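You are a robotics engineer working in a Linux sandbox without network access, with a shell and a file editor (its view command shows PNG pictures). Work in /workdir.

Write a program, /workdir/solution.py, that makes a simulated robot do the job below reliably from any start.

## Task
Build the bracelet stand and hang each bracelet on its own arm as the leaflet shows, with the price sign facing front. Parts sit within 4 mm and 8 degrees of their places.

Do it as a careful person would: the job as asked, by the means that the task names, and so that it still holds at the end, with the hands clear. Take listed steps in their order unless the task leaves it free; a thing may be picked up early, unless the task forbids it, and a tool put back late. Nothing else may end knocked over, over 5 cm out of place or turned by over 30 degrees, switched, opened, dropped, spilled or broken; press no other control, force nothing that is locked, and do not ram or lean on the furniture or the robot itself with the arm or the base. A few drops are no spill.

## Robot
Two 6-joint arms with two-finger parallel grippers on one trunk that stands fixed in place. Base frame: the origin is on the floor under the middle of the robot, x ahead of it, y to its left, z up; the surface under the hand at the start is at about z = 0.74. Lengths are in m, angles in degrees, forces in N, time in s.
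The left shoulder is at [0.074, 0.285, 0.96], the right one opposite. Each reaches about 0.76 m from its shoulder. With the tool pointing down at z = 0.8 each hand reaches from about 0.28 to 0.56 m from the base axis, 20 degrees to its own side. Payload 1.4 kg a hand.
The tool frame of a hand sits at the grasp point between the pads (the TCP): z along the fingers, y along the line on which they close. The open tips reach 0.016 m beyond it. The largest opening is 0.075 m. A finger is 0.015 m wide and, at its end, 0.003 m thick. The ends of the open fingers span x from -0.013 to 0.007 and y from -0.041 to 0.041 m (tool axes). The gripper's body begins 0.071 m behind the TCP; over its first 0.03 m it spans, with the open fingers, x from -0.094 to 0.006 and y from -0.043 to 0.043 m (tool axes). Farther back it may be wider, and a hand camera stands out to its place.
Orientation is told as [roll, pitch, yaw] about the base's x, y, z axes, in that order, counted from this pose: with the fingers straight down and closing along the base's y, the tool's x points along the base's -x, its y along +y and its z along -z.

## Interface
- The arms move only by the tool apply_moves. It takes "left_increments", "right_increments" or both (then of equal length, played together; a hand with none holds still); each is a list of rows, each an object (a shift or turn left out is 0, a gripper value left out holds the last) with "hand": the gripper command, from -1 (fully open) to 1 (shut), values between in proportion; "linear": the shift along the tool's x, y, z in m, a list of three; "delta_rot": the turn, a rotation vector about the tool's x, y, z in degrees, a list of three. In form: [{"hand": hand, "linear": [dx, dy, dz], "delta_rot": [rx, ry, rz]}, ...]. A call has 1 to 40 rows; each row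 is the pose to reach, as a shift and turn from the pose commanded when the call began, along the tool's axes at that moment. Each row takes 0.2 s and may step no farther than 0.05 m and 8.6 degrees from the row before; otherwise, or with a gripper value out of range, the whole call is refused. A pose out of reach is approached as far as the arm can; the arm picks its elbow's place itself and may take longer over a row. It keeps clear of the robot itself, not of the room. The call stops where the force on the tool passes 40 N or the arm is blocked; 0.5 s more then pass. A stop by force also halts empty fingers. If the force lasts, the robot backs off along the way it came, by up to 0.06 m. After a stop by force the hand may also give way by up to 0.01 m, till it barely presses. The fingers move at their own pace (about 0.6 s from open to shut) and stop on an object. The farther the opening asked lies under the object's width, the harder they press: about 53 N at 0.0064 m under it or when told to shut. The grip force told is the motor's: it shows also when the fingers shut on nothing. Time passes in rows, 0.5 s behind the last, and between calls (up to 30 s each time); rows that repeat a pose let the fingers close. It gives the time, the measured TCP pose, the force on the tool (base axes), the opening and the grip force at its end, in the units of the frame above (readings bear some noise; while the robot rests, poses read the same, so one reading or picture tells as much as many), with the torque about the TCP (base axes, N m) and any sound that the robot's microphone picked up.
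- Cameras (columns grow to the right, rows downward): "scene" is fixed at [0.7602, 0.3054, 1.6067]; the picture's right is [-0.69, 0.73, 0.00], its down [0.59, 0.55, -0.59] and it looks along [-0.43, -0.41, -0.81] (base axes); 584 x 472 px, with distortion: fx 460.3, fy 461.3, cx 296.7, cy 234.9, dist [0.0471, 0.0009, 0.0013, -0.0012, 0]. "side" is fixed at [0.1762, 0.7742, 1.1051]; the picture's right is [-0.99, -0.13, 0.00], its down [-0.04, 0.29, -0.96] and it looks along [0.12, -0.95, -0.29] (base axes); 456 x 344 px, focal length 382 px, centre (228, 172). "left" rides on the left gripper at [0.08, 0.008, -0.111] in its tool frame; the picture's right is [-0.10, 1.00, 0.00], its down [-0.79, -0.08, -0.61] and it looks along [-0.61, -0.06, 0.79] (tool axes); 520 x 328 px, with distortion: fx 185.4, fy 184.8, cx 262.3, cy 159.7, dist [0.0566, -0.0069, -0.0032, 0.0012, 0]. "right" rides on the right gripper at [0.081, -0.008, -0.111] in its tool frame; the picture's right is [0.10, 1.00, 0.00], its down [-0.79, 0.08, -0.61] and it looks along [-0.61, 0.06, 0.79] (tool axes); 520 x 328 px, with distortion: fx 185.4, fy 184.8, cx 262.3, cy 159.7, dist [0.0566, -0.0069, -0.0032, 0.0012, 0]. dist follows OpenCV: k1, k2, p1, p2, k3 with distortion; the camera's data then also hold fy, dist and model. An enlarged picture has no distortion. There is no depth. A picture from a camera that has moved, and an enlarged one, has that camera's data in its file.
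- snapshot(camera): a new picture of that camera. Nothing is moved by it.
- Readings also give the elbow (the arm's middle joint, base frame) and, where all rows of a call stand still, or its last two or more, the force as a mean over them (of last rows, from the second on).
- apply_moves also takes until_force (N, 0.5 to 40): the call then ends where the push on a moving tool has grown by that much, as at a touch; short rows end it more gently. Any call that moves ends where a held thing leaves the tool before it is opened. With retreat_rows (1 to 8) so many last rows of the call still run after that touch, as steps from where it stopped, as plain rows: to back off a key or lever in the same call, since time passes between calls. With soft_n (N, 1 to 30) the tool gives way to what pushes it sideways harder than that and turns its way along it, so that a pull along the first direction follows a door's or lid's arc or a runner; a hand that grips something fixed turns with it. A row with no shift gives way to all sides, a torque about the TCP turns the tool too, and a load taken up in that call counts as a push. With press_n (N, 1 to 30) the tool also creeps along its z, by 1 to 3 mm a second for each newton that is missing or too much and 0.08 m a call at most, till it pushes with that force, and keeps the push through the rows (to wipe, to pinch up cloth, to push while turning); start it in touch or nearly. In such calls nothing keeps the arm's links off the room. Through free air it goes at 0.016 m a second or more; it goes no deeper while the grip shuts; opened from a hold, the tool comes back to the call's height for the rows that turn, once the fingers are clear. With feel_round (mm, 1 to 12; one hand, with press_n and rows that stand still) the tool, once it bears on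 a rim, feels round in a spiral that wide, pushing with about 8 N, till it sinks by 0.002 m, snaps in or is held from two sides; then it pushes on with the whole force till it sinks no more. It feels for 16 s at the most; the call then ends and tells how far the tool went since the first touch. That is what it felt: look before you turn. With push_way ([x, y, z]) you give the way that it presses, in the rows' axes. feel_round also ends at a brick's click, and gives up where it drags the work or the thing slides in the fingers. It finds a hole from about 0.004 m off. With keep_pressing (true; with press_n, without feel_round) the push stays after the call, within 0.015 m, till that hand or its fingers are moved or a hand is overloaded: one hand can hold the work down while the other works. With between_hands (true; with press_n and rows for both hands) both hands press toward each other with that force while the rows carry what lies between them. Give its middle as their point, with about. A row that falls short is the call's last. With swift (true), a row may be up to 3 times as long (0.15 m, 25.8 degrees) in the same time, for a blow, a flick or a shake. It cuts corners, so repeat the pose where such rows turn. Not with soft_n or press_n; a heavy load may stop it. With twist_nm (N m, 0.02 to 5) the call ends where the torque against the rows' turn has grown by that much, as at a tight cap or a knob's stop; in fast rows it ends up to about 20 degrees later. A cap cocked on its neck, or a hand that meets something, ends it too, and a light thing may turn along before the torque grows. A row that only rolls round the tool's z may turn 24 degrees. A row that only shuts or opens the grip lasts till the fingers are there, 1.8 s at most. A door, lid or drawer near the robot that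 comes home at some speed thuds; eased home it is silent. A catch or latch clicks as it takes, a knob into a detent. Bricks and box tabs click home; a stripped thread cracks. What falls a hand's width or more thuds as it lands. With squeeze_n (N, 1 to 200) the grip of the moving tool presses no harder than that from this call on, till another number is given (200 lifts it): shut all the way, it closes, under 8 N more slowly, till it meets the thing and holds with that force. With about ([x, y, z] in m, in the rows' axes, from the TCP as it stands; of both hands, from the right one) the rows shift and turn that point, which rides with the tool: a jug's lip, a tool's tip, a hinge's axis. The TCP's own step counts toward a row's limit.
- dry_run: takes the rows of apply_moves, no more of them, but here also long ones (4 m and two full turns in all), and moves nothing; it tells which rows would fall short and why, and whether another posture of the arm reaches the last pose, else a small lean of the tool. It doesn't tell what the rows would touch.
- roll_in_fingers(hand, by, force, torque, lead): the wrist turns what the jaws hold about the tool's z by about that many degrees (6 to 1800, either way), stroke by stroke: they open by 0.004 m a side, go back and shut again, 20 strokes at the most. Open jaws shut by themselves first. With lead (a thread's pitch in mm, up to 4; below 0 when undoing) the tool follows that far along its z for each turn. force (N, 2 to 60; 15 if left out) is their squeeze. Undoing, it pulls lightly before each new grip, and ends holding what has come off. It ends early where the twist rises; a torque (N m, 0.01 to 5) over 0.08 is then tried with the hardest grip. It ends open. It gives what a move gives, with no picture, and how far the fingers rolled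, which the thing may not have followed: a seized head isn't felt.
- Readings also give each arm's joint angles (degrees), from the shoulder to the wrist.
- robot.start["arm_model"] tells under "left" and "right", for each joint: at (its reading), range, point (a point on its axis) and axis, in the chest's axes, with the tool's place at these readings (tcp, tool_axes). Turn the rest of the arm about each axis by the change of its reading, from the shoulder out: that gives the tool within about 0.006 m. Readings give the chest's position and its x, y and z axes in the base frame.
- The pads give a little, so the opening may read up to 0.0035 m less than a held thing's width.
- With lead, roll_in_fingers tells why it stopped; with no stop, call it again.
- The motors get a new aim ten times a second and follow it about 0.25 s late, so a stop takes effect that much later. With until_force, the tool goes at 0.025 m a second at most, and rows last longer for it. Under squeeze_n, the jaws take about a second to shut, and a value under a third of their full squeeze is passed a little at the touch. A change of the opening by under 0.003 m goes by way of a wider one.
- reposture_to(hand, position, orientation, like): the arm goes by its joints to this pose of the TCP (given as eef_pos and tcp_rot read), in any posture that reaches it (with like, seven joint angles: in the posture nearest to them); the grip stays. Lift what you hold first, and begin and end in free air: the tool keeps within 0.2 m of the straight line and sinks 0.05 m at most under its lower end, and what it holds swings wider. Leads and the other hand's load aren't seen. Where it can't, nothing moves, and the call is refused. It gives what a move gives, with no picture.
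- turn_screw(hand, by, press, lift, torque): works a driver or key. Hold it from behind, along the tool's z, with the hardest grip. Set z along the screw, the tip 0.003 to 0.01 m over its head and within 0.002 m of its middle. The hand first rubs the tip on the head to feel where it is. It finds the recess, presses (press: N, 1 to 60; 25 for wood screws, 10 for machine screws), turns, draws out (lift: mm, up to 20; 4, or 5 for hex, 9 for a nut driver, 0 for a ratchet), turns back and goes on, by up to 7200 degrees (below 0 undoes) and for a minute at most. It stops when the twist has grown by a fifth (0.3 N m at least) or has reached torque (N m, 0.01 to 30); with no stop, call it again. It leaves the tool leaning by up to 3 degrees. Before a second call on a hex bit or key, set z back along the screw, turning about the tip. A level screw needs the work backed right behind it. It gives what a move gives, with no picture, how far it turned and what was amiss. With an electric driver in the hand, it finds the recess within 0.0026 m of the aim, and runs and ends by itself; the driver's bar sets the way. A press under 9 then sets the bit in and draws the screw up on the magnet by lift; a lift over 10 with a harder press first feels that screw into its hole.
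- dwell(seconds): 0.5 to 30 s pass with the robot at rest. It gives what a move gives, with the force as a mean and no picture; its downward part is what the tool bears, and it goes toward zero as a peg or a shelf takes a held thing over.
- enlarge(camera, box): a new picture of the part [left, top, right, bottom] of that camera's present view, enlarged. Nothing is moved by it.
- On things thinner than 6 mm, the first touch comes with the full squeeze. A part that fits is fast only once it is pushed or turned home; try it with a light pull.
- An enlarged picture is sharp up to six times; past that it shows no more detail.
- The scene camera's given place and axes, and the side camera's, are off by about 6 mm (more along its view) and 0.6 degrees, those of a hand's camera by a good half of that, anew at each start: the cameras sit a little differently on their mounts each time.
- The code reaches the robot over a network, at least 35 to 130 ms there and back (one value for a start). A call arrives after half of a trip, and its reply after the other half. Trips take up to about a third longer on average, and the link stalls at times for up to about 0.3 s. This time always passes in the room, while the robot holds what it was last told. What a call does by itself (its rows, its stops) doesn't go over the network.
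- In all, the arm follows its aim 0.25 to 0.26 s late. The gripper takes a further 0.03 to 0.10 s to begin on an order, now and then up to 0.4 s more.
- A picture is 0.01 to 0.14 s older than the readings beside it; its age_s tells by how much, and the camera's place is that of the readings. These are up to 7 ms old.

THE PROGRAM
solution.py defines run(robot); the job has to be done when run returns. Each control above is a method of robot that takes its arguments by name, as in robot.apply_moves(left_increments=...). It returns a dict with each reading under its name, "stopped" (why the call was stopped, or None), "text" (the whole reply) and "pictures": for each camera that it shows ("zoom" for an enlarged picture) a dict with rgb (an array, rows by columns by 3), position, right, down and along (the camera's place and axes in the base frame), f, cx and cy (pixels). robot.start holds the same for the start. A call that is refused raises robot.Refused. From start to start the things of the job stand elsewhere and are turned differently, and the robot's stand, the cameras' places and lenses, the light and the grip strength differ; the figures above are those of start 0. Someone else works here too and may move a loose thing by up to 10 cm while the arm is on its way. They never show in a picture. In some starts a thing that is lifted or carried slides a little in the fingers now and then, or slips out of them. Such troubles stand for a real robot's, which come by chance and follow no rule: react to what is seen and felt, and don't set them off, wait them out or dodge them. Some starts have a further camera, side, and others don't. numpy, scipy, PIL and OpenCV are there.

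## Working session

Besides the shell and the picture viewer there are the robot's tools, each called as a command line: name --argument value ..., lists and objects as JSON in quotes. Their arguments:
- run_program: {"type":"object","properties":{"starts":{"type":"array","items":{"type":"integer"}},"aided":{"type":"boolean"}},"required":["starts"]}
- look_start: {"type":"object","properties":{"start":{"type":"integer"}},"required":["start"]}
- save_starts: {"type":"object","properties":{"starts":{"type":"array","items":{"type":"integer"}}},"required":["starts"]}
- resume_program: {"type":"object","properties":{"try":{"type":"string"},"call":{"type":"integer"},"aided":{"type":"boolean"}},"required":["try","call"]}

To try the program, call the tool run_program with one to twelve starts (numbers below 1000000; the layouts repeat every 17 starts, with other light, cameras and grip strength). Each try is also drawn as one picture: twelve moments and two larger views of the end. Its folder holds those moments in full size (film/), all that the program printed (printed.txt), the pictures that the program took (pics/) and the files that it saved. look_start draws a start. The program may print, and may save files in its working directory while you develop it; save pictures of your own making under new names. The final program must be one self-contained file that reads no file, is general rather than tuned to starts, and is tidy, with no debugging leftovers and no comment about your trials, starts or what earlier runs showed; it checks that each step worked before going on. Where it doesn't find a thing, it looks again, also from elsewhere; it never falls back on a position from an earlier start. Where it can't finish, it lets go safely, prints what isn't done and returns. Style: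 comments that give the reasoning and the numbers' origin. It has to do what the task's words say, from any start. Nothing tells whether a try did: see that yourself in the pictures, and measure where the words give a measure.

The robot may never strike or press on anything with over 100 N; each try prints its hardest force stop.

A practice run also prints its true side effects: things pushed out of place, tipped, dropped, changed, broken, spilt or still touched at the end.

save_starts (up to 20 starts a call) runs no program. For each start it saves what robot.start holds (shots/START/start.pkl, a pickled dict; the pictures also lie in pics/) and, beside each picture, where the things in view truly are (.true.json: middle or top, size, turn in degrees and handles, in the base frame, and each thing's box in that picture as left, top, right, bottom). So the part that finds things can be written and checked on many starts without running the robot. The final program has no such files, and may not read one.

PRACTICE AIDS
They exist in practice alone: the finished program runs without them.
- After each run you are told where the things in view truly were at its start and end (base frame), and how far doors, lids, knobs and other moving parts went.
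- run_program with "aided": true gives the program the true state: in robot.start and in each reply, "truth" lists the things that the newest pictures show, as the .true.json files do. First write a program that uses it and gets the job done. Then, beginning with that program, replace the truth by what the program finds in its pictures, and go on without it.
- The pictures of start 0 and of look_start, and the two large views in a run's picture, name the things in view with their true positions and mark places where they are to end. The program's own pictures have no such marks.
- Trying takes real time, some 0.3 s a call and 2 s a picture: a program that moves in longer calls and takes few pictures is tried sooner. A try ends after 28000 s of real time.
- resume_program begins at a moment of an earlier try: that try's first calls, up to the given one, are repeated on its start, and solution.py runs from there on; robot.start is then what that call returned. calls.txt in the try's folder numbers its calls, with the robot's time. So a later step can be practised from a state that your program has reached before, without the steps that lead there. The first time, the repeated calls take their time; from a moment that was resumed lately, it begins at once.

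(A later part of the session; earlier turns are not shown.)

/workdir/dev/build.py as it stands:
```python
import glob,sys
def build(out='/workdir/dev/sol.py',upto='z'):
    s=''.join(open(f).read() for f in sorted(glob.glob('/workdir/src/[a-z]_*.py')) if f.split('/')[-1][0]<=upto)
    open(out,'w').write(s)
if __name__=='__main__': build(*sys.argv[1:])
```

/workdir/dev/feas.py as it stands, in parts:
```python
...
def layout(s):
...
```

```bash
cd /workdir; cat src/f_looking.py src/g_planning.py src/h_job.py dev/harness.py dev/exp1.py dev/mk.sh dev/dm.py dev/t20.py dev/t21.py dev/feas.py
```

```text
# -------------------------------------------------------------------------------------------- looking

def raw_pixels(lens, camera, points):
    """Where points fall in a camera's plain picture, and whether they are within it."""
    c = apply(inv(camera), points)
    flat = c[:, :2] / np.maximum(c[:, 2:], 1e-3)
    k1, k2 = lens.get("dist", (0, 0))[:2]
    r2 = np.minimum((flat ** 2).sum(1, keepdims=True), 3)
    u = flat * (1 + k1 * r2 + k2 * r2 ** 2) * lens["f"] + [lens["cx"], lens["cy"]]
    return u, ((u > 4) & (u < np.array(lens["rgb"].shape[1::-1]) - 5)).all(1)


def unhidden(eye, points, things):
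    free = np.ones(len(points), bool)
    for shape, T in things:
        back = inv(T)
        free &= ~shape.hides(apply(back, points), apply(back, [eye])[0], -0.001)
    return free


def share_seen(world, name, points, *without):
    """The share of some points that a camera sees, were it not for the bodies named."""
    camera = world.cameras[name].pose
    things = [(b.shape, b.pose) for b in world.bodies if b not in without]
    things += [(Balls(arm.balls(), RADII), EYE) for arm in world.arms]
    return np.mean(raw_pixels(world.lenses[name], camera, points)[1] & unhidden(camera[:3, 3], points, things))


def picture(world, name, points=None):
    """A new view of all that a camera sees, or an enlarged one of some points."""
    lens = world.lenses[name]
    size = np.array(lens["rgb"].shape[1::-1])
    low, high = 0 * size, size
    if points is not None:
        u = np.clip(raw_pixels(lens, world.cameras[name].pose, points)[0], 0, size)
        # Enlarging gains detail up to six times.
        span = size * np.clip(((np.ptp(u, axis=0) + 8) / size).max(), 1 / 6, 1)
        low = np.clip((u.max(0) + u.min(0) - span) / 2, 0, size - span)
        high = low + span
    reply = world.call("enlarge", camera=name, box=[int(round(x)) for x in (*low, *high)])
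    return View(world, name, reply["pictures"]["zoom"])


def cube(pose, half):
    return apply(pose, np.array(rectangle(2, 2, -1) + rectangle(2, 2, 1)) * half)


def hull_of(body, margin=0.012):
    return cube(body.pose @ at(*body.shape.middle), np.ptp(body.shape.corners, axis=0) / 2 + margin)


def fit(view, bodies, tries=4):
    """Matches bodies together, leaving out those that do not fit. Tells for each: True, False or None if unseen."""
    verdict = dict.fromkeys(bodies)
    while bodies:
        match = Match(view, bodies, tries)
        good = [b for b, support in zip(bodies, match.support) if support > (0.55 if b.kind in BRACELETS else 0.62)]
        verdict.update({b: b in good for b, n in zip(bodies, match.length) if n >= 16})
        if good == bodies:
            match.commit()
            break
        bodies = good
    return verdict


def look(world, name, bodies, points=None, tries=4):
    view = picture(world, name, points)
    verdict = fit(view, bodies, tries)
    world.remove(view)
    return verdict


def go_and_see(hand, points, *without, across=None, near=0.17):
    """Brings the hand's camera to where it sees the points; if across is given, at right angles to that."""
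    world, n, centre = hand.world, 1500, points.mean(0)
    mount = world.cameras[hand.name].local
    # The upper third of the picture is free of the fingers.
    rays = np.c_[uniform(-0.6, 0.6, n), uniform(-0.6, -0.25, n), np.ones(n)]
    ranges = near + uniform(0, 0.25, n)
    spots = apply(mount, rays / norm(rays, axis=1)[:, None] * ranges[:, None])
    poses = tool(*centre, uniform(-180, 180, n), uniform(0, 80, n)) @ rz(uniform(-100, 100, n)) @ at(*-spots.T)
    q, eyes = inverse(hand.side, poses), (poses @ mount)[:, :3, 3]
    costs = 8 * ranges + norm((q - hand.angles) * hand.LEVER, axis=1) + uniform(0, 0.3, n)
    if across is not None:
        costs += 3 * abs((eyes - centre) / ranges[:, None] @ across)
    order = np.flatnonzero(headroom(q) > 4)
    order = order[np.argsort(costs[order])][:300]
    obstacles = hand.obstacles()
    things = hand.obstacles(*without)
    order = order[hand.room(q[order], obstacles) > 0.025] if len(order) else order
    for i in sorted(order[:80], key=lambda i: costs[i] - 4 * unhidden(eyes[i], points, things).mean())[:3]:
        try:
            hand.travel(poses[i])
            return True
        except Trouble:
            pass
    return False


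# ------------------------------------------------------------------------------------ choosing grasps

# The open fingers keep this far from a part, and come and go along this much of the tool's axis.
PLAY, BACK = 0.007, 0.036


class Site:
    """Where a part is taken or left: the poses that it may have, and the shifts that lead it away."""

    def __init__(self, poses, way, costs=0.0):
        self.poses, self.way = np.reshape(poses, (-1, 4, 4)), np.array(way, float)
        self.costs = costs * np.ones(len(self.poses))

    def stops(self, H):
        """Hand poses that the site calls for, each with the gap between the pads and the part."""
        return ([(H @ at(z=-back), PLAY) for back in (0, BACK / 2, BACK)]
                + [(at(*shift) @ H, 0) for shift in self.way])

    def postures(self, hand, grasps):
        """Cost for each grasp and each of the poses, from the nearness of the joints' ends."""
        H = (self.poses[None] @ grasps[:, None]).reshape(-1, 4, 4)
        index = np.flatnonzero(headroom(inverse(hand.side, H)) > 0)
        least = np.min([headroom(inverse(hand.side, T)) for T, _ in self.stops(H[index])], 0)
        costs = np.full(len(H), np.inf)
        costs[index] = np.where(least > 0, 2.5 * np.exp(-least / 7), np.inf)
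        return costs.reshape(len(grasps), -1) + self.costs

    def crowding(self, hand, grasps, widths, costs, obstacles):
        """Adds to such costs what the nearness of obstacles is worth."""
        costs = costs.copy()
        g, p = np.nonzero(np.isfinite(costs))
        room = np.full(len(g), 0.03)
        for T, play in self.stops(self.poses[p] @ grasps[g]):
            i = np.flatnonzero(room > 0)
            if len(i):
                points = arm_balls(hand.side, inverse(hand.side, T[i]), widths[g[i]] + 2 * play)
                room[i] = np.minimum(room[i], clearance(points, RADII, obstacles))
        costs[g, p] += np.where(room > 0, 5 * np.exp(-abs(room) / 0.004), np.inf)
        return costs


def best_grasps(hand, sites, grasps, widths, costs, obstacles):
    """Grasps that serve at all the sites, best first, as (cost, grasp, width, the part's pose at each site)."""
    tables = []
    for site in sites:
        tables.append(site.postures(hand, grasps))
        keep = np.isfinite(tables[-1]).any(1)
        grasps, widths, costs, tables = grasps[keep], widths[keep], costs[keep], [t[keep] for t in tables]
        if not keep.any():
            return []
    order, found = np.argsort(costs + sum(t.min(1) for t in tables)), []
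    for first in range(0, len(order), 150):
        i, rated = order[first:first + 150], []
        if found and min(f[0] for f in found) < costs[i[0]] + sum(t[i[0]].min() for t in tables) + 0.3:
            break
        for site, table in zip(sites, tables):
            rated.append(site.crowding(hand, grasps[i], widths[i], table[i], obstacles))
            keep = np.isfinite(rated[-1]).any(1)
            i, rated = i[keep], [r[keep] for r in rated]
        found += [(costs[k] + sum(r[n].min() for r in rated), grasps[k], widths[k],
                   [site.poses[r[n].argmin()] for site, r in zip(sites, rated)]) for n, k in enumerate(i)]
    return sorted(found, key=lambda f: f[0])


def blind_cost(grasps):
    """A part's origin is at its joint. The hand's own camera sees it only in this band before the fingers."""
    x = inv(grasps)[:, 0, 3]
    return 0.8 * ((x < 0.01) | (x > 0.075))


# -------------------------------------------------------------------------------------------- the job

# Views that between them cover the table, for the left hand: x, y, z, yaw, tilt. They differ widely in
# posture, which lets the filter tell the joints' errors from the things' places.
SURVEY = [(0.30, 0.40, 1.02, 10, 8), (0.40, 0.30, 1.03, 0, 20), (0.30, 0.30, 1.01, -90, 0),
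          (0.30, 0.08, 1.0, -90, 0), (0.30, 0.12, 1.02, -25, 8), (0.27, 0.25, 1.01, -40, -3)]
UP = np.array([0, 0, 1.0])


def in_hand(local, shift, degrees):
    """Covariance of a held part, in its own axes, from standard deviations in the tool's."""
    A = adjoint(inv(local))
    return A @ spread(shift, degrees) @ A.T


class Job:
    def __init__(self, robot):
        self.world = World(robot)
        self.hands = self.world.arms
        self.things = {}

    def prepare(self):
        """Ties each hand's camera to its fingers and clears the view."""
        world = self.world
        for hand in self.hands:
            x, y, _ = hand.pose[:3, 3]
            hand.drive(hand.between(hand.angles, hand.reach(tool(x - 0.02, y, 1.02, 0, 6)), 0.02)[1:], grip=FULL_OPEN)
            view = picture(world, hand.name, cube(hand.pose, (0.01, 0.05, 0.018)))
            match = Match(view, [Fingertip(hand, 1), Fingertip(hand, -1)], 6, 0.8)
            if match.score > 0.55:
                match.commit()
            world.remove(view)
            hand.park()

    def survey(self):
        views = []
        for hand in self.hands:
            hand.grip(0.004)
            for x, y, z, yaw, tilt in SURVEY:
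                hand.travel(tool(x, y * hand.side, z, yaw * hand.side, tilt))
                views.append(picture(self.world, hand.name))
            hand.park()
        return views

    def take_stock(self):
        world, views = self.world, self.survey()
        for name in ["base", "rack", "tall post", "medium post", *FIXTURES, "bar 1", "bar 2", "bar 3", *BRACELETS,
                     "sign", "short post", "cone"]:
            kind = name.rstrip(" 123")
            body = self.things[name] = Body(world, kind, at(z=-1), spread(0, 0))
            guesses = guesses_for(body, Evidence(views, WORK_AREA, body), [at(z=TABLE) @ body.shape.rests[0]],
                                  1 if kind == "base" else 3)
            support = best_guess(body, views, guesses, *((12, 10) if kind == "base" else (4, 3)))
            print(name, round(support, 2), body.pose[:3, 3].round(3))
            if kind in BRACELETS:
                T = body.pose
                Body(world, "slot", at(T[0, 3], T[1, 3], TABLE) @ rz(np.degrees(np.arctan2(-T[0, 1], T[1, 1]))), spread(0, 0))
            if kind == "medium post":
                for name in world.cameras:
                    if name not in SIDES:
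                        views.append(picture(world, name))
                        fit(views[-1], list(world.bodies), 8)
        for view in views:
            world.remove(view)

    def take(self, hand, body, grasp, width):
        world = self.world
        hand.travel(body.pose @ grasp @ at(z=-BACK), grip=width + 2 * PLAY)
        for back, within in ((BACK * 0.8, 0.001), (0, 0.0006)):
            if look(world, hand.name, [body], hull_of(body))[body] is False:
                raise Trouble(f"{body.kind} not seen in its place")
            hand.settle(body.pose @ grasp @ at(z=-back), within)
        # The pads set three of the six freedoms right as they shut.
        local = inv(grasp @ from_twist(to_twist(inv(body.pose @ grasp) @ hand.pose) * [1, 0, 1, 0, 1, 0]))
        hand.grip(0)
        if not -0.005 < hand.opening - width < 0.003 or hand.opening < 0.0007:
            raise Trouble(f"{body.kind} not between the fingers")
        body.put(local, in_hand(local, [0.001, 0.0004, 0.001], [1, 2, 1]), hand)
        hand.held = body
        hand.slide(at(z=0.035) @ hand.pose, 0.003)
        look(world, hand.name, [body], hull_of(body))

    def watch(self, hand, body, parent, joint, wide=False):
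        world = self.world
        points = cube(joint, (0.018, 0.018, 0.014))
        if wide:
            look(world, hand.name, [body, parent])
        for name in world.cameras:
            if name != hand.other.name and share_seen(world, name, cube(joint, 0.008), body, parent) > 0.4:
                look(world, name, [body, parent], points)

    def aim(self, hand, body, parent, seat, height):
        return parent.pose @ at(z=height) @ seat @ inv(body.local)

    def press(self, hand, poses, force, point):
        wrench = np.r_[-UP, np.cross(point, -UP)]
        hand.drive(hand.reach(np.array(poses)), np.outer(force, wrench))


# ======================================================================= development only
import os, pickle, time, json
np.set_printoptions(precision=2, suppress=True, linewidth=200)
DEV = dict(calls=0, pics=0, log=[], t=0, draw=True)
MM = np.array([1e3] * 3 + [57.3] * 3)
def sig(world, a, b): return np.sqrt(abs(np.diag(world.doubt(a, b)))) * MM
def overlay(view, bodies, z=1):
    W = view.world; im = cv2.resize(view.rgb, None, fx=z, fy=z, interpolation=cv2.INTER_CUBIC); C = inv(view.pose)
    for b, col in zip(bodies, [(0, 255, 255), (255, 255, 0)] * 20):
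        P, u, n = view.trace(b.shape, C @ b.pose, [(o.shape, C @ o.pose, -2e-4) for o in W.bodies if o is not b], b.kind != 'fingertip')
        for x, y in (u + .5) * z - .5: cv2.circle(im, (int(round(x * 16)), int(round(y * 16))), 10, col, -1, cv2.LINE_AA, 4)
    return im
_fit = fit
def fit(view, bodies, tries=4):
    before = [inv(view.pose) @ b.pose for b in bodies]
    v = _fit(view, bodies, tries); DEV['pics'] += 1
    if len(bodies) < 4:
        print(f"  p{DEV['pics']} c{DEV['calls']} {view.name} f{view.f:.0f}", '; '.join(f"{b.kind} {v[b]} %.2f/%d" % view.matched.get(b, (0, 0)) + " moved %.1f/%.1f" % tuple(np.array(gap(T, inv(view.pose) @ b.pose)) * [1e3, 1]) for b, T in zip(bodies, before)))
    if DEV['draw']:
        os.makedirs('dbg', exist_ok=True); im = overlay(view, bodies); cv2.putText(im, f"p{DEV['pics']} {view.name}", (4, 14), 0, .5, (255, 255, 255), 1)
        cv2.imwrite(f"dbg/{DEV['pics']:03d}.jpg", im[..., ::-1], [1, 90])
    return v
_call = World.call
def call(self, control, **a):
    r = _call(self, control, **a); DEV['calls'] += 1; DEV['reply'] = r; DEV['t'] = r.get('t', DEV['t'])
    extra = [l for l in r['text'].split('\n') if not l.startswith(('t:', 'left_', 'right_', 'chest', 'left joints', 'right joints'))]
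    if control == 'enlarge' and a['camera'] in SIDES:
        h = self.cameras[a['camera']].parent
        M = DEV.setdefault(('mount', h.name), inv(h.read_pose(self.robot.start)) @ camera_pose(self.lenses[h.name]))
        d = to_twist(inv(forward(h.side, h.q)) @ camera_pose(r['pictures']['zoom']) @ inv(M)) * MM
        if norm(d[:3]) > .35: print('  creep', d)
    if extra and control != 'enlarge': print('  >>', DEV['calls'], control, extra)
    return r
World.call = call
_play = Hand.play
def play(self, poses, grip=None, **o):
    _play(self, poses, grip, **o)
    DEV['log'].append((self.side, inverse(self.side, self.command), self.q, self.wrench, self.heading, bool(self.held)))
Hand.play = play
_settle = Hand.settle
def settle(self, pose, within, point=EYE):
    c = DEV['calls']; _settle(self, pose, within, point)
    print(f"  settle {DEV['calls']-c} calls, left %.2f mm %.2f deg" % tuple(np.array(gap(self.pose @ point, pose @ point)) * [1e3, 1]))
Hand.settle = settle
class Saver(pickle.Pickler):
    def persistent_id(self, o):
        if isinstance(o, Shape): return next(k for k, s in SHAPES.items() if s is o)
        if o is DEV.get('robot') and o is not None: return 'ROBOT'
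        if isinstance(o, type) and o.__module__ == Hand.__module__: return 'class:' + o.__name__
class Loader(pickle.Unpickler):
    def persistent_load(self, k): return DEV['robot'] if k == 'ROBOT' else globals()[k[6:]] if k.startswith('class:') else SHAPES[k]
def checkpoint(job, *more):
    with open(f"ck{DEV['calls']}.pkl", 'wb') as f: Saver(f).dump((job, more, DEV['calls'], DEV['pics']))
    print('checkpoint', DEV['calls'], 't', DEV['t'])
def restore(path):
    job, more, DEV['calls'], DEV['pics'] = Loader(open(path, 'rb')).load()
    return (job, *more)
def run(robot):
    DEV['robot']=robot
    job=Job(robot); W=job.world; job.prepare(); job.take_stock(); checkpoint(job)
    base=job.things['base']; n='medium post'; b=job.things[n]
    seat=at(0,POSTS[n][1],BASE_TOP-TENON); way=[(0,0,.015),(0,0,.03)]
    G,w,c=b.shape.grasps(4000); opts=[]
    for h in W.arms:
        f=best_grasps(h,[Site(base.pose@seat,way),Site(b.pose@b.shape.turns,way)],G,w,c+blind_cost(G),h.obstacles(b))
        if f: opts.append((f[0],h))
    (cost,g,width,(P,Q)),h=min(opts,key=lambda o:o[0][0])
    print(h.name,cost,inv(g)[:3,3])
    grasp=inv(b.pose)@Q@g
    go_and_see(h,hull_of(b,0),b); look(W,h.name,[b],hull_of(b,.03))
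    try:
        job.take(h,b,grasp,width); print('width',h.opening,h.grip_force)
        seat=min(seat@b.shape.turns,key=lambda S:gap(base.pose@S@inv(b.local),P@g)[1])
        flip=EYE if seat[2,2]>0 else at(z=POSTS[n][0])@rx(180)
        tip=b.local@inv(flip)
        h.travel(job.aim(h,b,base,seat,TENON+.014)); checkpoint(job,h,b,seat,flip)
        joint=lambda: base.pose@at(0,POSTS[n][1],BASE_TOP+.004)
        b.loosen(in_hand(b.local,[.001,.0002,.001],[.3,1,.3]))
        job.watch(h,b,base,joint(),True)
        err=lambda hh: to_twist(inv(base.pose@at(z=hh)@seat@inv(flip))@b.pose@inv(flip))*MM
        for k in range(4):
            h.settle(job.aim(h,b,base,seat,TENON+.003),.0003,b.local@inv(flip))
            job.watch(h,b,base,joint()); e=err(TENON+.003); print('err',e,'sig',sig(W,b,base))
            if norm(e[:2])<.4: break
        checkpoint(job,h,b,seat,flip)
        hs=np.r_[np.linspace(TENON+.002,0,14),np.zeros(4)]
        job.press(h,[job.aim(h,b,base,seat,x) for x in hs],np.clip(np.arange(18)*.8-2,0,8),joint()[:3,3])
        print('after 8N',err(0),h.wrench); job.watch(h,b,base,joint()); print('seen',err(0))
        job.press(h,[job.aim(h,b,base,seat,0)]*6,np.linspace(10,22,6),joint()[:3,3])
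        print('after 22N',err(0),h.wrench); job.watch(h,b,base,joint()); print('seen',err(0))
        job.press(h,[h.pose]*6,np.linspace(10,-8,6),joint()[:3,3])
        print('after pull',err(0),h.wrench); job.watch(h,b,base,joint()); print('seen',err(0))
        job.press(h,[job.aim(h,b,base,seat,0)]*6,np.linspace(0,20,6),joint()[:3,3])
        job.press(h,[h.pose]*2,[0,0],joint()[:3,3])
        h.grip(width+2*PLAY); b.attach(base); h.held=None
        h.slide(h.pose@at(z=-BACK)); job.watch(h,b,base,joint()); print('end',err(0))
    finally:
        pickle.dump(DEV['log'],open('log.pkl','wb'))
#!/bin/bash
# usage: mk.sh exp   -> solution.py = src + harness + exp
cd /workdir; python dev/build.py; cat dev/sol.py dev/harness.py dev/$1.py > solution.py; python -m py_compile solution.py
import sys,cv2,glob
from mont import mont,save
d=glob.glob(f'/workdir/runs/{sys.argv[1]}*')[0]; cols=int(sys.argv[2]); ims=[]
for a in sys.argv[3:]:
    r=list(map(int,a.split('-')))
    for i in range(r[0],r[-1]+1):
        im=cv2.imread(f'{d}/dbg/{i:03d}.jpg')
        if im is not None:
            k=min(1560/cols/im.shape[1],1560/cols*.63/im.shape[0]); ims.append(cv2.resize(im[...,::-1],None,fx=k,fy=k,interpolation=cv2.INTER_AREA))
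save('/workdir/v/a.png',mont(ims,cols))
from dbg import *
from feas import layout
import time,sys
def world(s):
    W=World(type('R',(),dict(start=load(s)))); L=layout(s); B={}
    for n,(k,T) in L.items():
        if k!='trunk': B[n]=Body(W,k,T,spread(.001,.5))
    for a in W.arms:
        a.q=inverse(a.side,tool(0.2, 0.5 * a.side, 1.05, 50 * a.side, 15)); a.pose=forward(a.side,a.angles)
    return W,B
if __name__=='__main__':
  for s in map(int,sys.argv[1:]):
    W,B=world(s); base=B['base']
    for n in POSTS:
        b=B[n]; goal=base.pose@at(0,POSTS[n][1],BASE_TOP-TENON); t0=time.time()
        G,w,c=b.shape.grasps(4000)
        for h in W.arms:
            f=best_grasps(h,[Site(goal,[(0,0,.015),(0,0,.03)]),Site(b.pose@b.shape.turns,[(0,0,.015),(0,0,.03)])],G,w,c+blind_cost(G),h.obstacles(b))
            if f:
                cost,g,_,(P,Q)=f[0]; t1=time.time(); r=h.route(inverse(h.side,Q@g@at(z=-BACK)),h.obstacles(),.038,.022)
                print(s,n,h.name,len(f),'%.2f'%cost,'foot',inv(g)[:3,3]*1e3,inverse(h.side,Q@g).round(),inverse(h.side,P@g).round(),r and len(r),'%.2f %.2f'%(t1-t0,time.time()-t1))
        b.local=goal
from dbg import *
import sys,glob
L=pickle.load(open(glob.glob(f'../runs/{sys.argv[1]}*/log.pkl')[0],'rb'))
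X=[];Y=[];last=None
for i,(side,c,q,w,way,held) in enumerate(L):
    J=adjoint(at(*-forward(side,q)[:3,3]))@jacobian(side,q); tau=-J.T@w
    X.append(c-q);Y.append(tau)
    if i>=int(sys.argv[2]): print(i,int(held),'way',''.join('+-'[int(x<0)] for x in way),'lead',c-q,'dq',q-last,'tau',tau)
    last=q
X=np.array(X);Y=np.array(Y)
for j in range(6):
    k=np.polyfit(X[:,j],Y[:,j],1); print(j,k,np.std(Y[:,j]-np.polyval(k,X[:,j])))
from sol import *
from truths import truth
import time
def layout(s):
    W={};nb=0;rings={}
    for t in truth(s):
        n=t['name'];c=t['centre'];y=t['yaw']
        if n=='stand base': W['base']=('base',at(c[0],c[1],TABLE)@rz(y))
        elif n in POSTS: W[n]=(n,at(c[0],c[1],TABLE+(0 if n=='short post' else .006))@rz(y))
        elif n=='ring cone': W['cone']=('cone',at(c[0],c[1],TABLE))
        elif 'sign' in n: W['sign']=('sign',at(c[0],c[1],.754)@rz(y))
        elif 'linen' in n: W['bar%d'%nb]=('bar',at(c[0],c[1],TABLE+BAR_HALF)@rz(y));nb+=1
        elif 'stone' in n: k=n.split()[0]; W[k]=(k,at(*c)@rz(y+90))
    for k in BRACELETS:
        T=W[k][1].copy();T[2,3]=TABLE; W['holder '+k]=('slot',T)
    T=W['tall post'][1].copy();T[:3,3]=(T[:3,3]+W['medium post'][1][:3,3])/2;T[2,3]=TABLE; W['rack']=('rack',T)
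    W['trunk']=('trunk',EYE)
    return W

def feasible(side,H,offs,opening,obs,margin=.001):
    idx=np.arange(len(H))
    for f in offs: 
        if len(idx): idx=idx[headroom(inverse(side,f(H[idx])))>0]
    for f in offs:
        if len(idx): idx=idx[clearance(arm_balls(side,inverse(side,f(H[idx])),opening),RADII,obs)>margin]
    ok=np.zeros(len(H),bool); ok[idx]=True; return ok
def study(s,shift=EYE,N=12000,only=None):
    t0=time.time(); W=layout(s); B=W['base'][1]; out=[]
    B=B@shift; W['base']=('base',B)
    posts=sorted(POSTS,key=lambda n:-(B@at(y=POSTS[n][1]))[0,3])
    jobs=[(n,B@at(0,POSTS[n][1],BASE_TOP-TENON)) for n in posts]
    bars=sorted([n for n in W if n.startswith('bar')],key=lambda n:W[n][1][0,3])
    top={n:B@at(0,POSTS[n][1],BASE_TOP-2*TENON+POSTS[n][0]+BAR_HALF) for n in POSTS}
    jobs+=[(b,top[n]) for b,n in zip(bars,posts)]
    jobs+=[('cone',B@at(*CONE_HOLE,BASE_TOP-.012)),('sign',B@at(*SIGN_SLOT,BASE_TOP-.01))]
    R=[(c,top[n]@at(x,0,-.009)@rz(90)) for c,(n,x) in BRACELETS.items()]
    jobs+=R[:2]+sorted(R[2:],key=lambda j:-j[1][0,3])
    for n,goal in jobs:
        k,T=W[n]; sh=SHAPES[k]; obs=[(SHAPES[a],X) for m,(a,X) in W.items() if m!=n]; W[n]=(k,goal)
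        if only and not any(o in n for o in only): continue
        G,wd,costs=sh.grasps(N); w=wd.max()+.007; pick={};place={}
        turns=sh.turns[:4] if k in POSTS else sh.turns
        for h,side in SIDES.items():
            pick[h]=feasible(side,T@G,[lambda H:H,lambda H:H@at(z=-.03),lambda H:at(z=.03)@H],w,obs)
            pre=(lambda H:at(z=.025)@H) if k not in BRACELETS else (lambda H:at(*(B[:3,0]*np.sign(BRACELETS[k][1])*.045))@H)
            place[h]=feasible(side,goal@turns[choice(len(turns),len(G))]@G,[lambda H:H,lambda H:H@at(z=-.02),pre],w,obs)
        for h,side in SIDES.items():
            i=np.flatnonzero(pick[h]); i=i[np.argsort(costs[i]+uniform(0,.5,len(i)))][:4*N//len(turns)//4]
            if len(i): place[h][i]|=feasible(side,chain(goal,turns,G[i]),[lambda H:H,lambda H:H@at(z=-.02),pre],w,obs).reshape(len(turns),-1).any(0)
        c=lambda m:('%.1f'%costs[m].min()) if m.any() else '-'
        d=[(costs[pick[h]&place[h]].min(),h[0]) for h in SIDES if (pick[h]&place[h]).any()]
        if d and min(d)[0]<.3: pass
        else: out.append(f'{n[:4]}:'+(f'{min(d)[1]}{min(d)[0]:.1f}' if d else 'HO')+f'[{c(pick["left"])}/{c(pick["right"])}>{c(place["left"])}/{c(place["right"])}]')
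    print(s,' '.join(out),'%.0fs'%(time.time()-t0),flush=True)
if __name__=='__main__':
    for s in range(17): study(s,at(y=.045) if s==0 else EYE)
    for s in (1,11,13): study(s,at(y=.045))
```

View /workdir/start0/pics/000_scene.png

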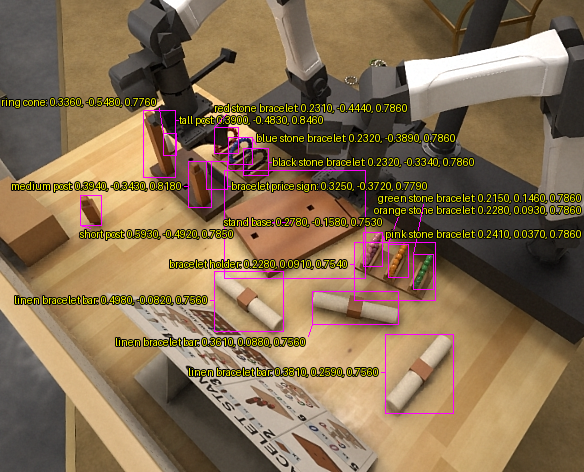

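```bash
cd /workdir/dev; cat dbg.py truths.py t16.py; cat > t22.py <<'E'
from feas import *
for s in range(17):
    W=layout(s); o=[]
    for n in ['base','rack','short post','bar0','bar1','bar2','pink','blue','black','green','orange','red']:
        T=W[n][1]; o.append('%s %d,%d/%d'%(n[:5] if n[:3]!='bar' else 'b',T[0,3]*100,T[1,3]*100,np.degrees(np.arctan2(T[1,0],T[0,0]))))
    print(s,' '.join(o))
E
python build.py; OMP_NUM_THREADS=1 python t22.py; cat ../runs/013*/printed.txt | tail -40 | cut -c1-220
```

```text
import cv2,numpy as np,pickle
from mont import mont,save,load
import sol
from sol import *
np.set_printoptions(precision=2,suppress=True,linewidth=200)
def draw(view,bodies=None,z=1,img=None,col=(0,255,255)):
    W=view.world; im=cv2.resize(view.rgb,None,fx=z,fy=z,interpolation=cv2.INTER_CUBIC) if img is None else img
    bodies=W.bodies if bodies is None else bodies; C=inv(view.pose)
    for b in bodies:
        P,u,n=view.trace(b.shape,C@b.pose,[(o.shape,C@o.pose,-2e-4) for o in W.bodies if o is not b],b.kind!='fingertip')
        for x,y in (u+.5)*z-.5: cv2.circle(im,(int(round(x*16)),int(round(y*16))),int(8+4*z),col,-1,cv2.LINE_AA,4)
    return im
def survey(s): return pickle.load(open(f'/workdir/data/survey{s}.pkl','rb'))
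import json,glob
def truth(s):
    T={}
    for f in sorted(glob.glob(f'/workdir/shots/{s}/pics/*.true.json')):
        for t in json.load(open(f))['things']:
            T[(t['name'],tuple(t['centre']))]=t
    return list(T.values())
if __name__=='__main__':
    import collections
    by=collections.defaultdict(list)
    for s in range(17):
        for t in truth(s): by[t['name']].append((s,t['centre'],t['yaw'],t['size'],{k:v for k,v in t.items() if k not in('name','centre','yaw','size','box','foot_top_z')}))
    for n,l in by.items():
        print(n,l[0][3],l[0][4])
        if 'stone' in n and 'orange' not in n and 'blue' not in n: continue
        print('  ','; '.join(f'{s}:({c[0]:.3f},{c[1]:.3f},{c[2]:.3f}) {y:.0f}' for s,c,y,_,_ in l))
from t14 import *
def stock(s):
    W,V=start(s); L=layout(s); t0=time.time(); out=[]
    for kind in ['base','rack','tall post','medium post','leaflet','carton','bar','bar','bar',*BRACELETS,'sign','short post','cone']:
        b=Body(W,kind,at(z=-1),0*np.eye(6)); E=Evidence(V,WORK_AREA,b)
        G=guesses_for(b,E,[at(z=TABLE)@b.shape.rests[0]],1 if kind=='base' else 3)
        sup=best_guess(b,V,G,*((12,10) if kind=='base' else (4,3)))
        if kind in BRACELETS:
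            T=b.pose; Body(W,'slot',at(T[0,3],T[1,3],TABLE)@rz(np.degrees(np.arctan2(-T[0,1],T[1,1]))),0*np.eye(6))
        if kind=='base': fix=L['base'][1]@inv(b.pose)
        c=[T for k,T in L.values() if k==kind]
        if c:
            d,a=gap(chain(np.array(c),b.shape.turns),fix@b.pose); i=np.argmin(d+a/1000); 
            sc=E.score(b.shape,b.pose); bad=d[i]>.014 or a[i]>10; (bad or sc<.3 or sup<.75) and out.append(f'{kind[:3]} {sc:.2f} {sup:.2f} {d[i]*1e3:.0f}/{a[i]:.0f}' +'!!'*bool(bad))
        elif sup<.8: out.append(f'{kind[:3]} {E.score(b.shape,b.pose):.2f} {sup:.2f}')
    print(s,'|'.join(out),'%.0fs'%(time.time()-t0),flush=True)
    return W,V
if __name__=='__main__':
    ims=[]
    for s in map(int,sys.argv[1:]):
        W,V=stock(s); ims+=[draw(V[i],W.bodies[-1:]+[b for b in W.bodies if b.kind=='leaflet']) for i in (4,7,8)]
    save('../v/a.png',mont(ims[:12],3))
0 base 27,-15/-104 rack 39,-41/-91 short 59,-49/150 b 36,8/-59 b 38,25/-1 b 49,-8/93 pink 24,3/13 blue 23,-38/-1 black 23,-33/-1 green 21,14/13 orang 22,9/13 red 23,-44/-1
1 base 47,4/87 rack 62,-24/-75 short 29,-8/7 b 46,25/-93 b 52,25/93 b 60,28/-75 pink 38,26/13 blue 42,-17/12 black 41,-12/12 green 35,37/13 orang 37,32/13 red 43,-23/12
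2 base 31,-2/-90 rack 51,-30/-93 short 34,-23/-173 b 39,22/-86 b 53,2/93 b 47,20/96 pink 24,16/1 blue 22,-31/12 black 21,-26/12 green 24,27/1 orang 24,22/1 red 23,-36/12
3 base 34,-12/-96 rack 46,-37/-97 short 66,-32/-137 b 39,13/-90 b 45,21/92 b 51,21/-88 pink 27,3/10 blue 25,-34/3 black 25,-29/3 green 25,14/10 orang 26,9/10 red 25,-40/3
4 base 37,-4/-98 rack 53,-33/-103 short 59,-12/94 b 42,19/-88 b 49,22/-82 b 59,8/-88 pink 33,16/20 blue 31,-31/22 black 29,-26/22 green 30,27/20 orang 31,22/20 red 33,-36/22
5 base 47,-15/-83 rack 59,-43/-86 short 46,-31/-179 b 45,8/-97 b 53,10/-88 b 61,10/-89 pink 35,2/20 blue 37,-37/-18 black 38,-32/-18 green 31,13/20 orang 33,8/20 red 35,-43/-18
6 base 31,0/-89 rack 60,-24/-112 short 32,-32/-62 b 56,14/92 b 35,20/-82 b 50,14/-91 pink 24,18/0 blue 22,-22/-11 black 23,-17/-11 green 24,29/0 orang 24,23/0 red 21,-27/-11
7 base 50,-15/-96 rack 63,-39/-97 short 55,-56/143 b 54,7/-74 b 34,18/84 b 68,9/71 pink 42,4/-2 blue 44,-37/10 black 43,-31/10 green 42,15/-2 orang 42,10/-2 red 45,-42/10
8 base 46,-9/-88 rack 54,-40/-79 short 72,-49/77 b 45,15/-96 b 52,11/-80 b 60,16/85 pink 35,12/-1 blue 36,-31/-6 black 37,-26/-6 green 35,23/-1 orang 35,17/-1 red 36,-36/-6
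9 base 38,-1/-79 rack 58,-27/-108 short 42,-27/124 b 42,26/-93 b 49,27/-101 b 59,12/79 pink 32,17/-6 blue 28,-26/21 black 26,-21/21 green 33,28/-6 orang 33,22/-6 red 30,-32/21
10 base 42,-2/-86 rack 51,-34/-113 short 25,-25/-147 b 39,25/-84 b 46,24/-84 b 55,20/70 pink 27,17/-8 blue 32,-24/1 black 32,-19/1 green 28,28/-8 orang 28,23/-8 red 32,-30/1
11 base 46,-11/82 rack 63,-37/-73 short 47,-40/-10 b 33,21/-89 b 53,14/-93 b 62,12/94 pink 44,12/-4 blue 34,-35/-1 black 34,-30/-1 green 45,24/-4 orang 44,18/-4 red 34,-41/-1
12 base 41,-9/-86 rack 55,-34/-81 short 75,-29/102 b 48,13/-101 b 44,31/-175 b 60,11/-93 pink 31,8/-14 blue 31,-34/-1 black 31,-29/-1 green 34,19/-14 orang 33,14/-14 red 31,-40/-1
13 base 32,-8/88 rack 50,-33/-99 short 35,-27/-35 b 52,0/-91 b 42,24/77 b 51,20/-103 pink 29,14/-3 blue 27,-32/6 black 27,-26/6 green 29,25/-3 orang 29,20/-3 red 28,-37/6
14 base 42,1/-91 rack 69,-21/-91 short 28,-16/82 b 47,23/-76 b 58,23/105 b 52,39/-170 pink 33,16/-21 blue 39,-27/-16 black 41,-22/-16 green 37,27/-21 orang 35,22/-21 red 37,-33/-16
15 base 33,2/-87 rack 47,-22/-84 short 29,-39/14 b 38,24/-70 b 54,3/93 b 28,37/-170 pink 27,17/0 blue 28,-22/-26 black 30,-17/-26 green 27,29/0 orang 27,23/0 red 25,-27/-26
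16 base 53,-11/-94 rack 64,-36/-70 short 34,-20/-34 b 50,18/-90 b 56,15/-84 b 64,10/-89 pink 36,6/-18 blue 43,-33/16 black 42,-28/16 green 40,16/-18 orang 38,11/-18 red 45,-38/16
err [-3.12  3.24  2.03  0.55  0.4   0.07] sig [0.15 0.15 0.18 0.11 0.13 0.17]
  settle 5 calls, left 1.92 mm 0.38 deg
  p14 c73 scene f3025 medium post True 0.87/209 moved 2.1/0.4; base True 0.89/316 moved 0.2/0.0
  p15 c74 right f931 medium post True 0.98/178 moved 0.2/0.2; base True 0.95/39 moved 0.6/0.1
  p16 c75 side f2835 medium post True 0.97/97 moved 0.8/0.0; base True 0.93/214 moved 0.8/0.1
err [ 0.88 -0.28 -0.19  0.07 -0.25 -0.04] sig [0.14 0.15 0.16 0.1  0.12 0.15]
  settle 5 calls, left 3.58 mm 0.55 deg
  p17 c81 scene f3025 medium post True 0.84/208 moved 0.1/0.1; base True 0.90/318 moved 0.1/0.0
  creep [ 0.26 -0.36 -0.12  0.02 -0.04  0.04]
  p18 c82 right f958 medium post True 0.98/195 moved 0.3/0.1; base None 1.00/11 moved 0.3/0.1
  p19 c83 side f2835 medium post True 1.00/98 moved 0.5/0.0; base True 0.91/212 moved 0.5/0.0
err [ 1.34 -3.01 -1.53 -0.5  -0.25  0.01] sig [0.15 0.14 0.16 0.09 0.11 0.14]
  settle 5 calls, left 2.03 mm 0.25 deg
  p20 c89 scene f3025 medium post True 0.82/211 moved 0.5/0.1; base True 0.89/311 moved 0.1/0.0
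  p21 c90 right f914 medium post True 0.99/173 moved 0.1/0.1; base True 0.96/47 moved 0.2/0.1
  p22 c91 side f2835 medium post True 0.97/96 moved 0.1/0.0; base True 0.92/213 moved 0.1/0.0
err [-1.    2.3  -0.41  0.31  0.04 -0.14] sig [0.12 0.12 0.13 0.08 0.1  0.12]
checkpoint 91 t 178.3
after 8N [ 0.52 -1.85 -1.08 -0.44 -0.24  0.59] [-1.2   0.4  11.6  -0.14  0.04 -0.09]
  p23 c93 scene f3025 medium post True 0.80/156 moved 2.0/0.3; base True 0.90/288 moved 0.1/0.0
  p24 c94 right f919 medium post True 1.00/129 moved 0.1/0.0; base None 0.00/0 moved 0.1/0.0
  p25 c95 side f2835 medium post True 0.99/78 moved 0.4/0.0; base True 0.93/204 moved 0.1/0.0
seen [-0.2   0.13 -0.2  -0.14 -0.12  0.49]
after 22N [ 3.39 -5.66 -3.28 -0.42 -0.27  0.14] [ 1.4   0.2  18.1  -0.1   0.   -0.01]
  p26 c97 scene f3025 medium post False 0.00/0 moved 0.0/0.0; base True 0.89/292 moved 0.0/0.0
  creep [-0.85  0.11 -0.4  -0.07 -0.11  0.06]
  p27 c98 right f954 medium post True 1.00/142 moved 0.1/0.0; base None 0.00/0 moved 0.1/0.0
  p28 c99 side f2835 medium post True 0.97/67 moved 1.8/0.2; base True 0.93/204 moved 0.2/0.0
seen [ 4.76 -4.53 -3.06 -0.35 -0.33 -0.09]
after pull [ 0.01  3.71  4.11  1.66  0.71 -0.38] [-0.9   0.3  -3.5  -0.02  0.18 -0.04]
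  p29 c101 scene f3025 medium post False 0.00/0 moved 0.1/0.0; base True 0.90/288 moved 0.1/0.0
  creep [-0.03 -0.51 -0.83 -0.02 -0.07  0.01]
  p30 c102 right f921 medium post True 0.99/155 moved 0.1/0.0; base True 0.72/25 moved 0.6/0.1
  p31 c103 side f2835 medium post True 0.80/75 moved 0.7/0.1; base True 0.90/213 moved 0.5/0.0
seen [-0.21  2.91  3.82  1.55  0.7  -0.26]
  p32 c108 scene f3025 medium post False 0.00/0 moved 0.1/0.0; base True 0.90/284 moved 0.1/0.0
  creep [ 0.54 -0.3  -0.41  0.02  0.04 -0.02]
  p33 c109 right f997 medium post True 0.97/119 moved 0.6/0.1; base None 0.00/0 moved 0.6/0.1
  p34 c110 side f2835 medium post True 0.98/107 moved 0.4/0.0; base True 0.92/206 moved 0.2/0.0
end [-0.91  1.48  0.48 -0.57 -0.55  0.18]
```

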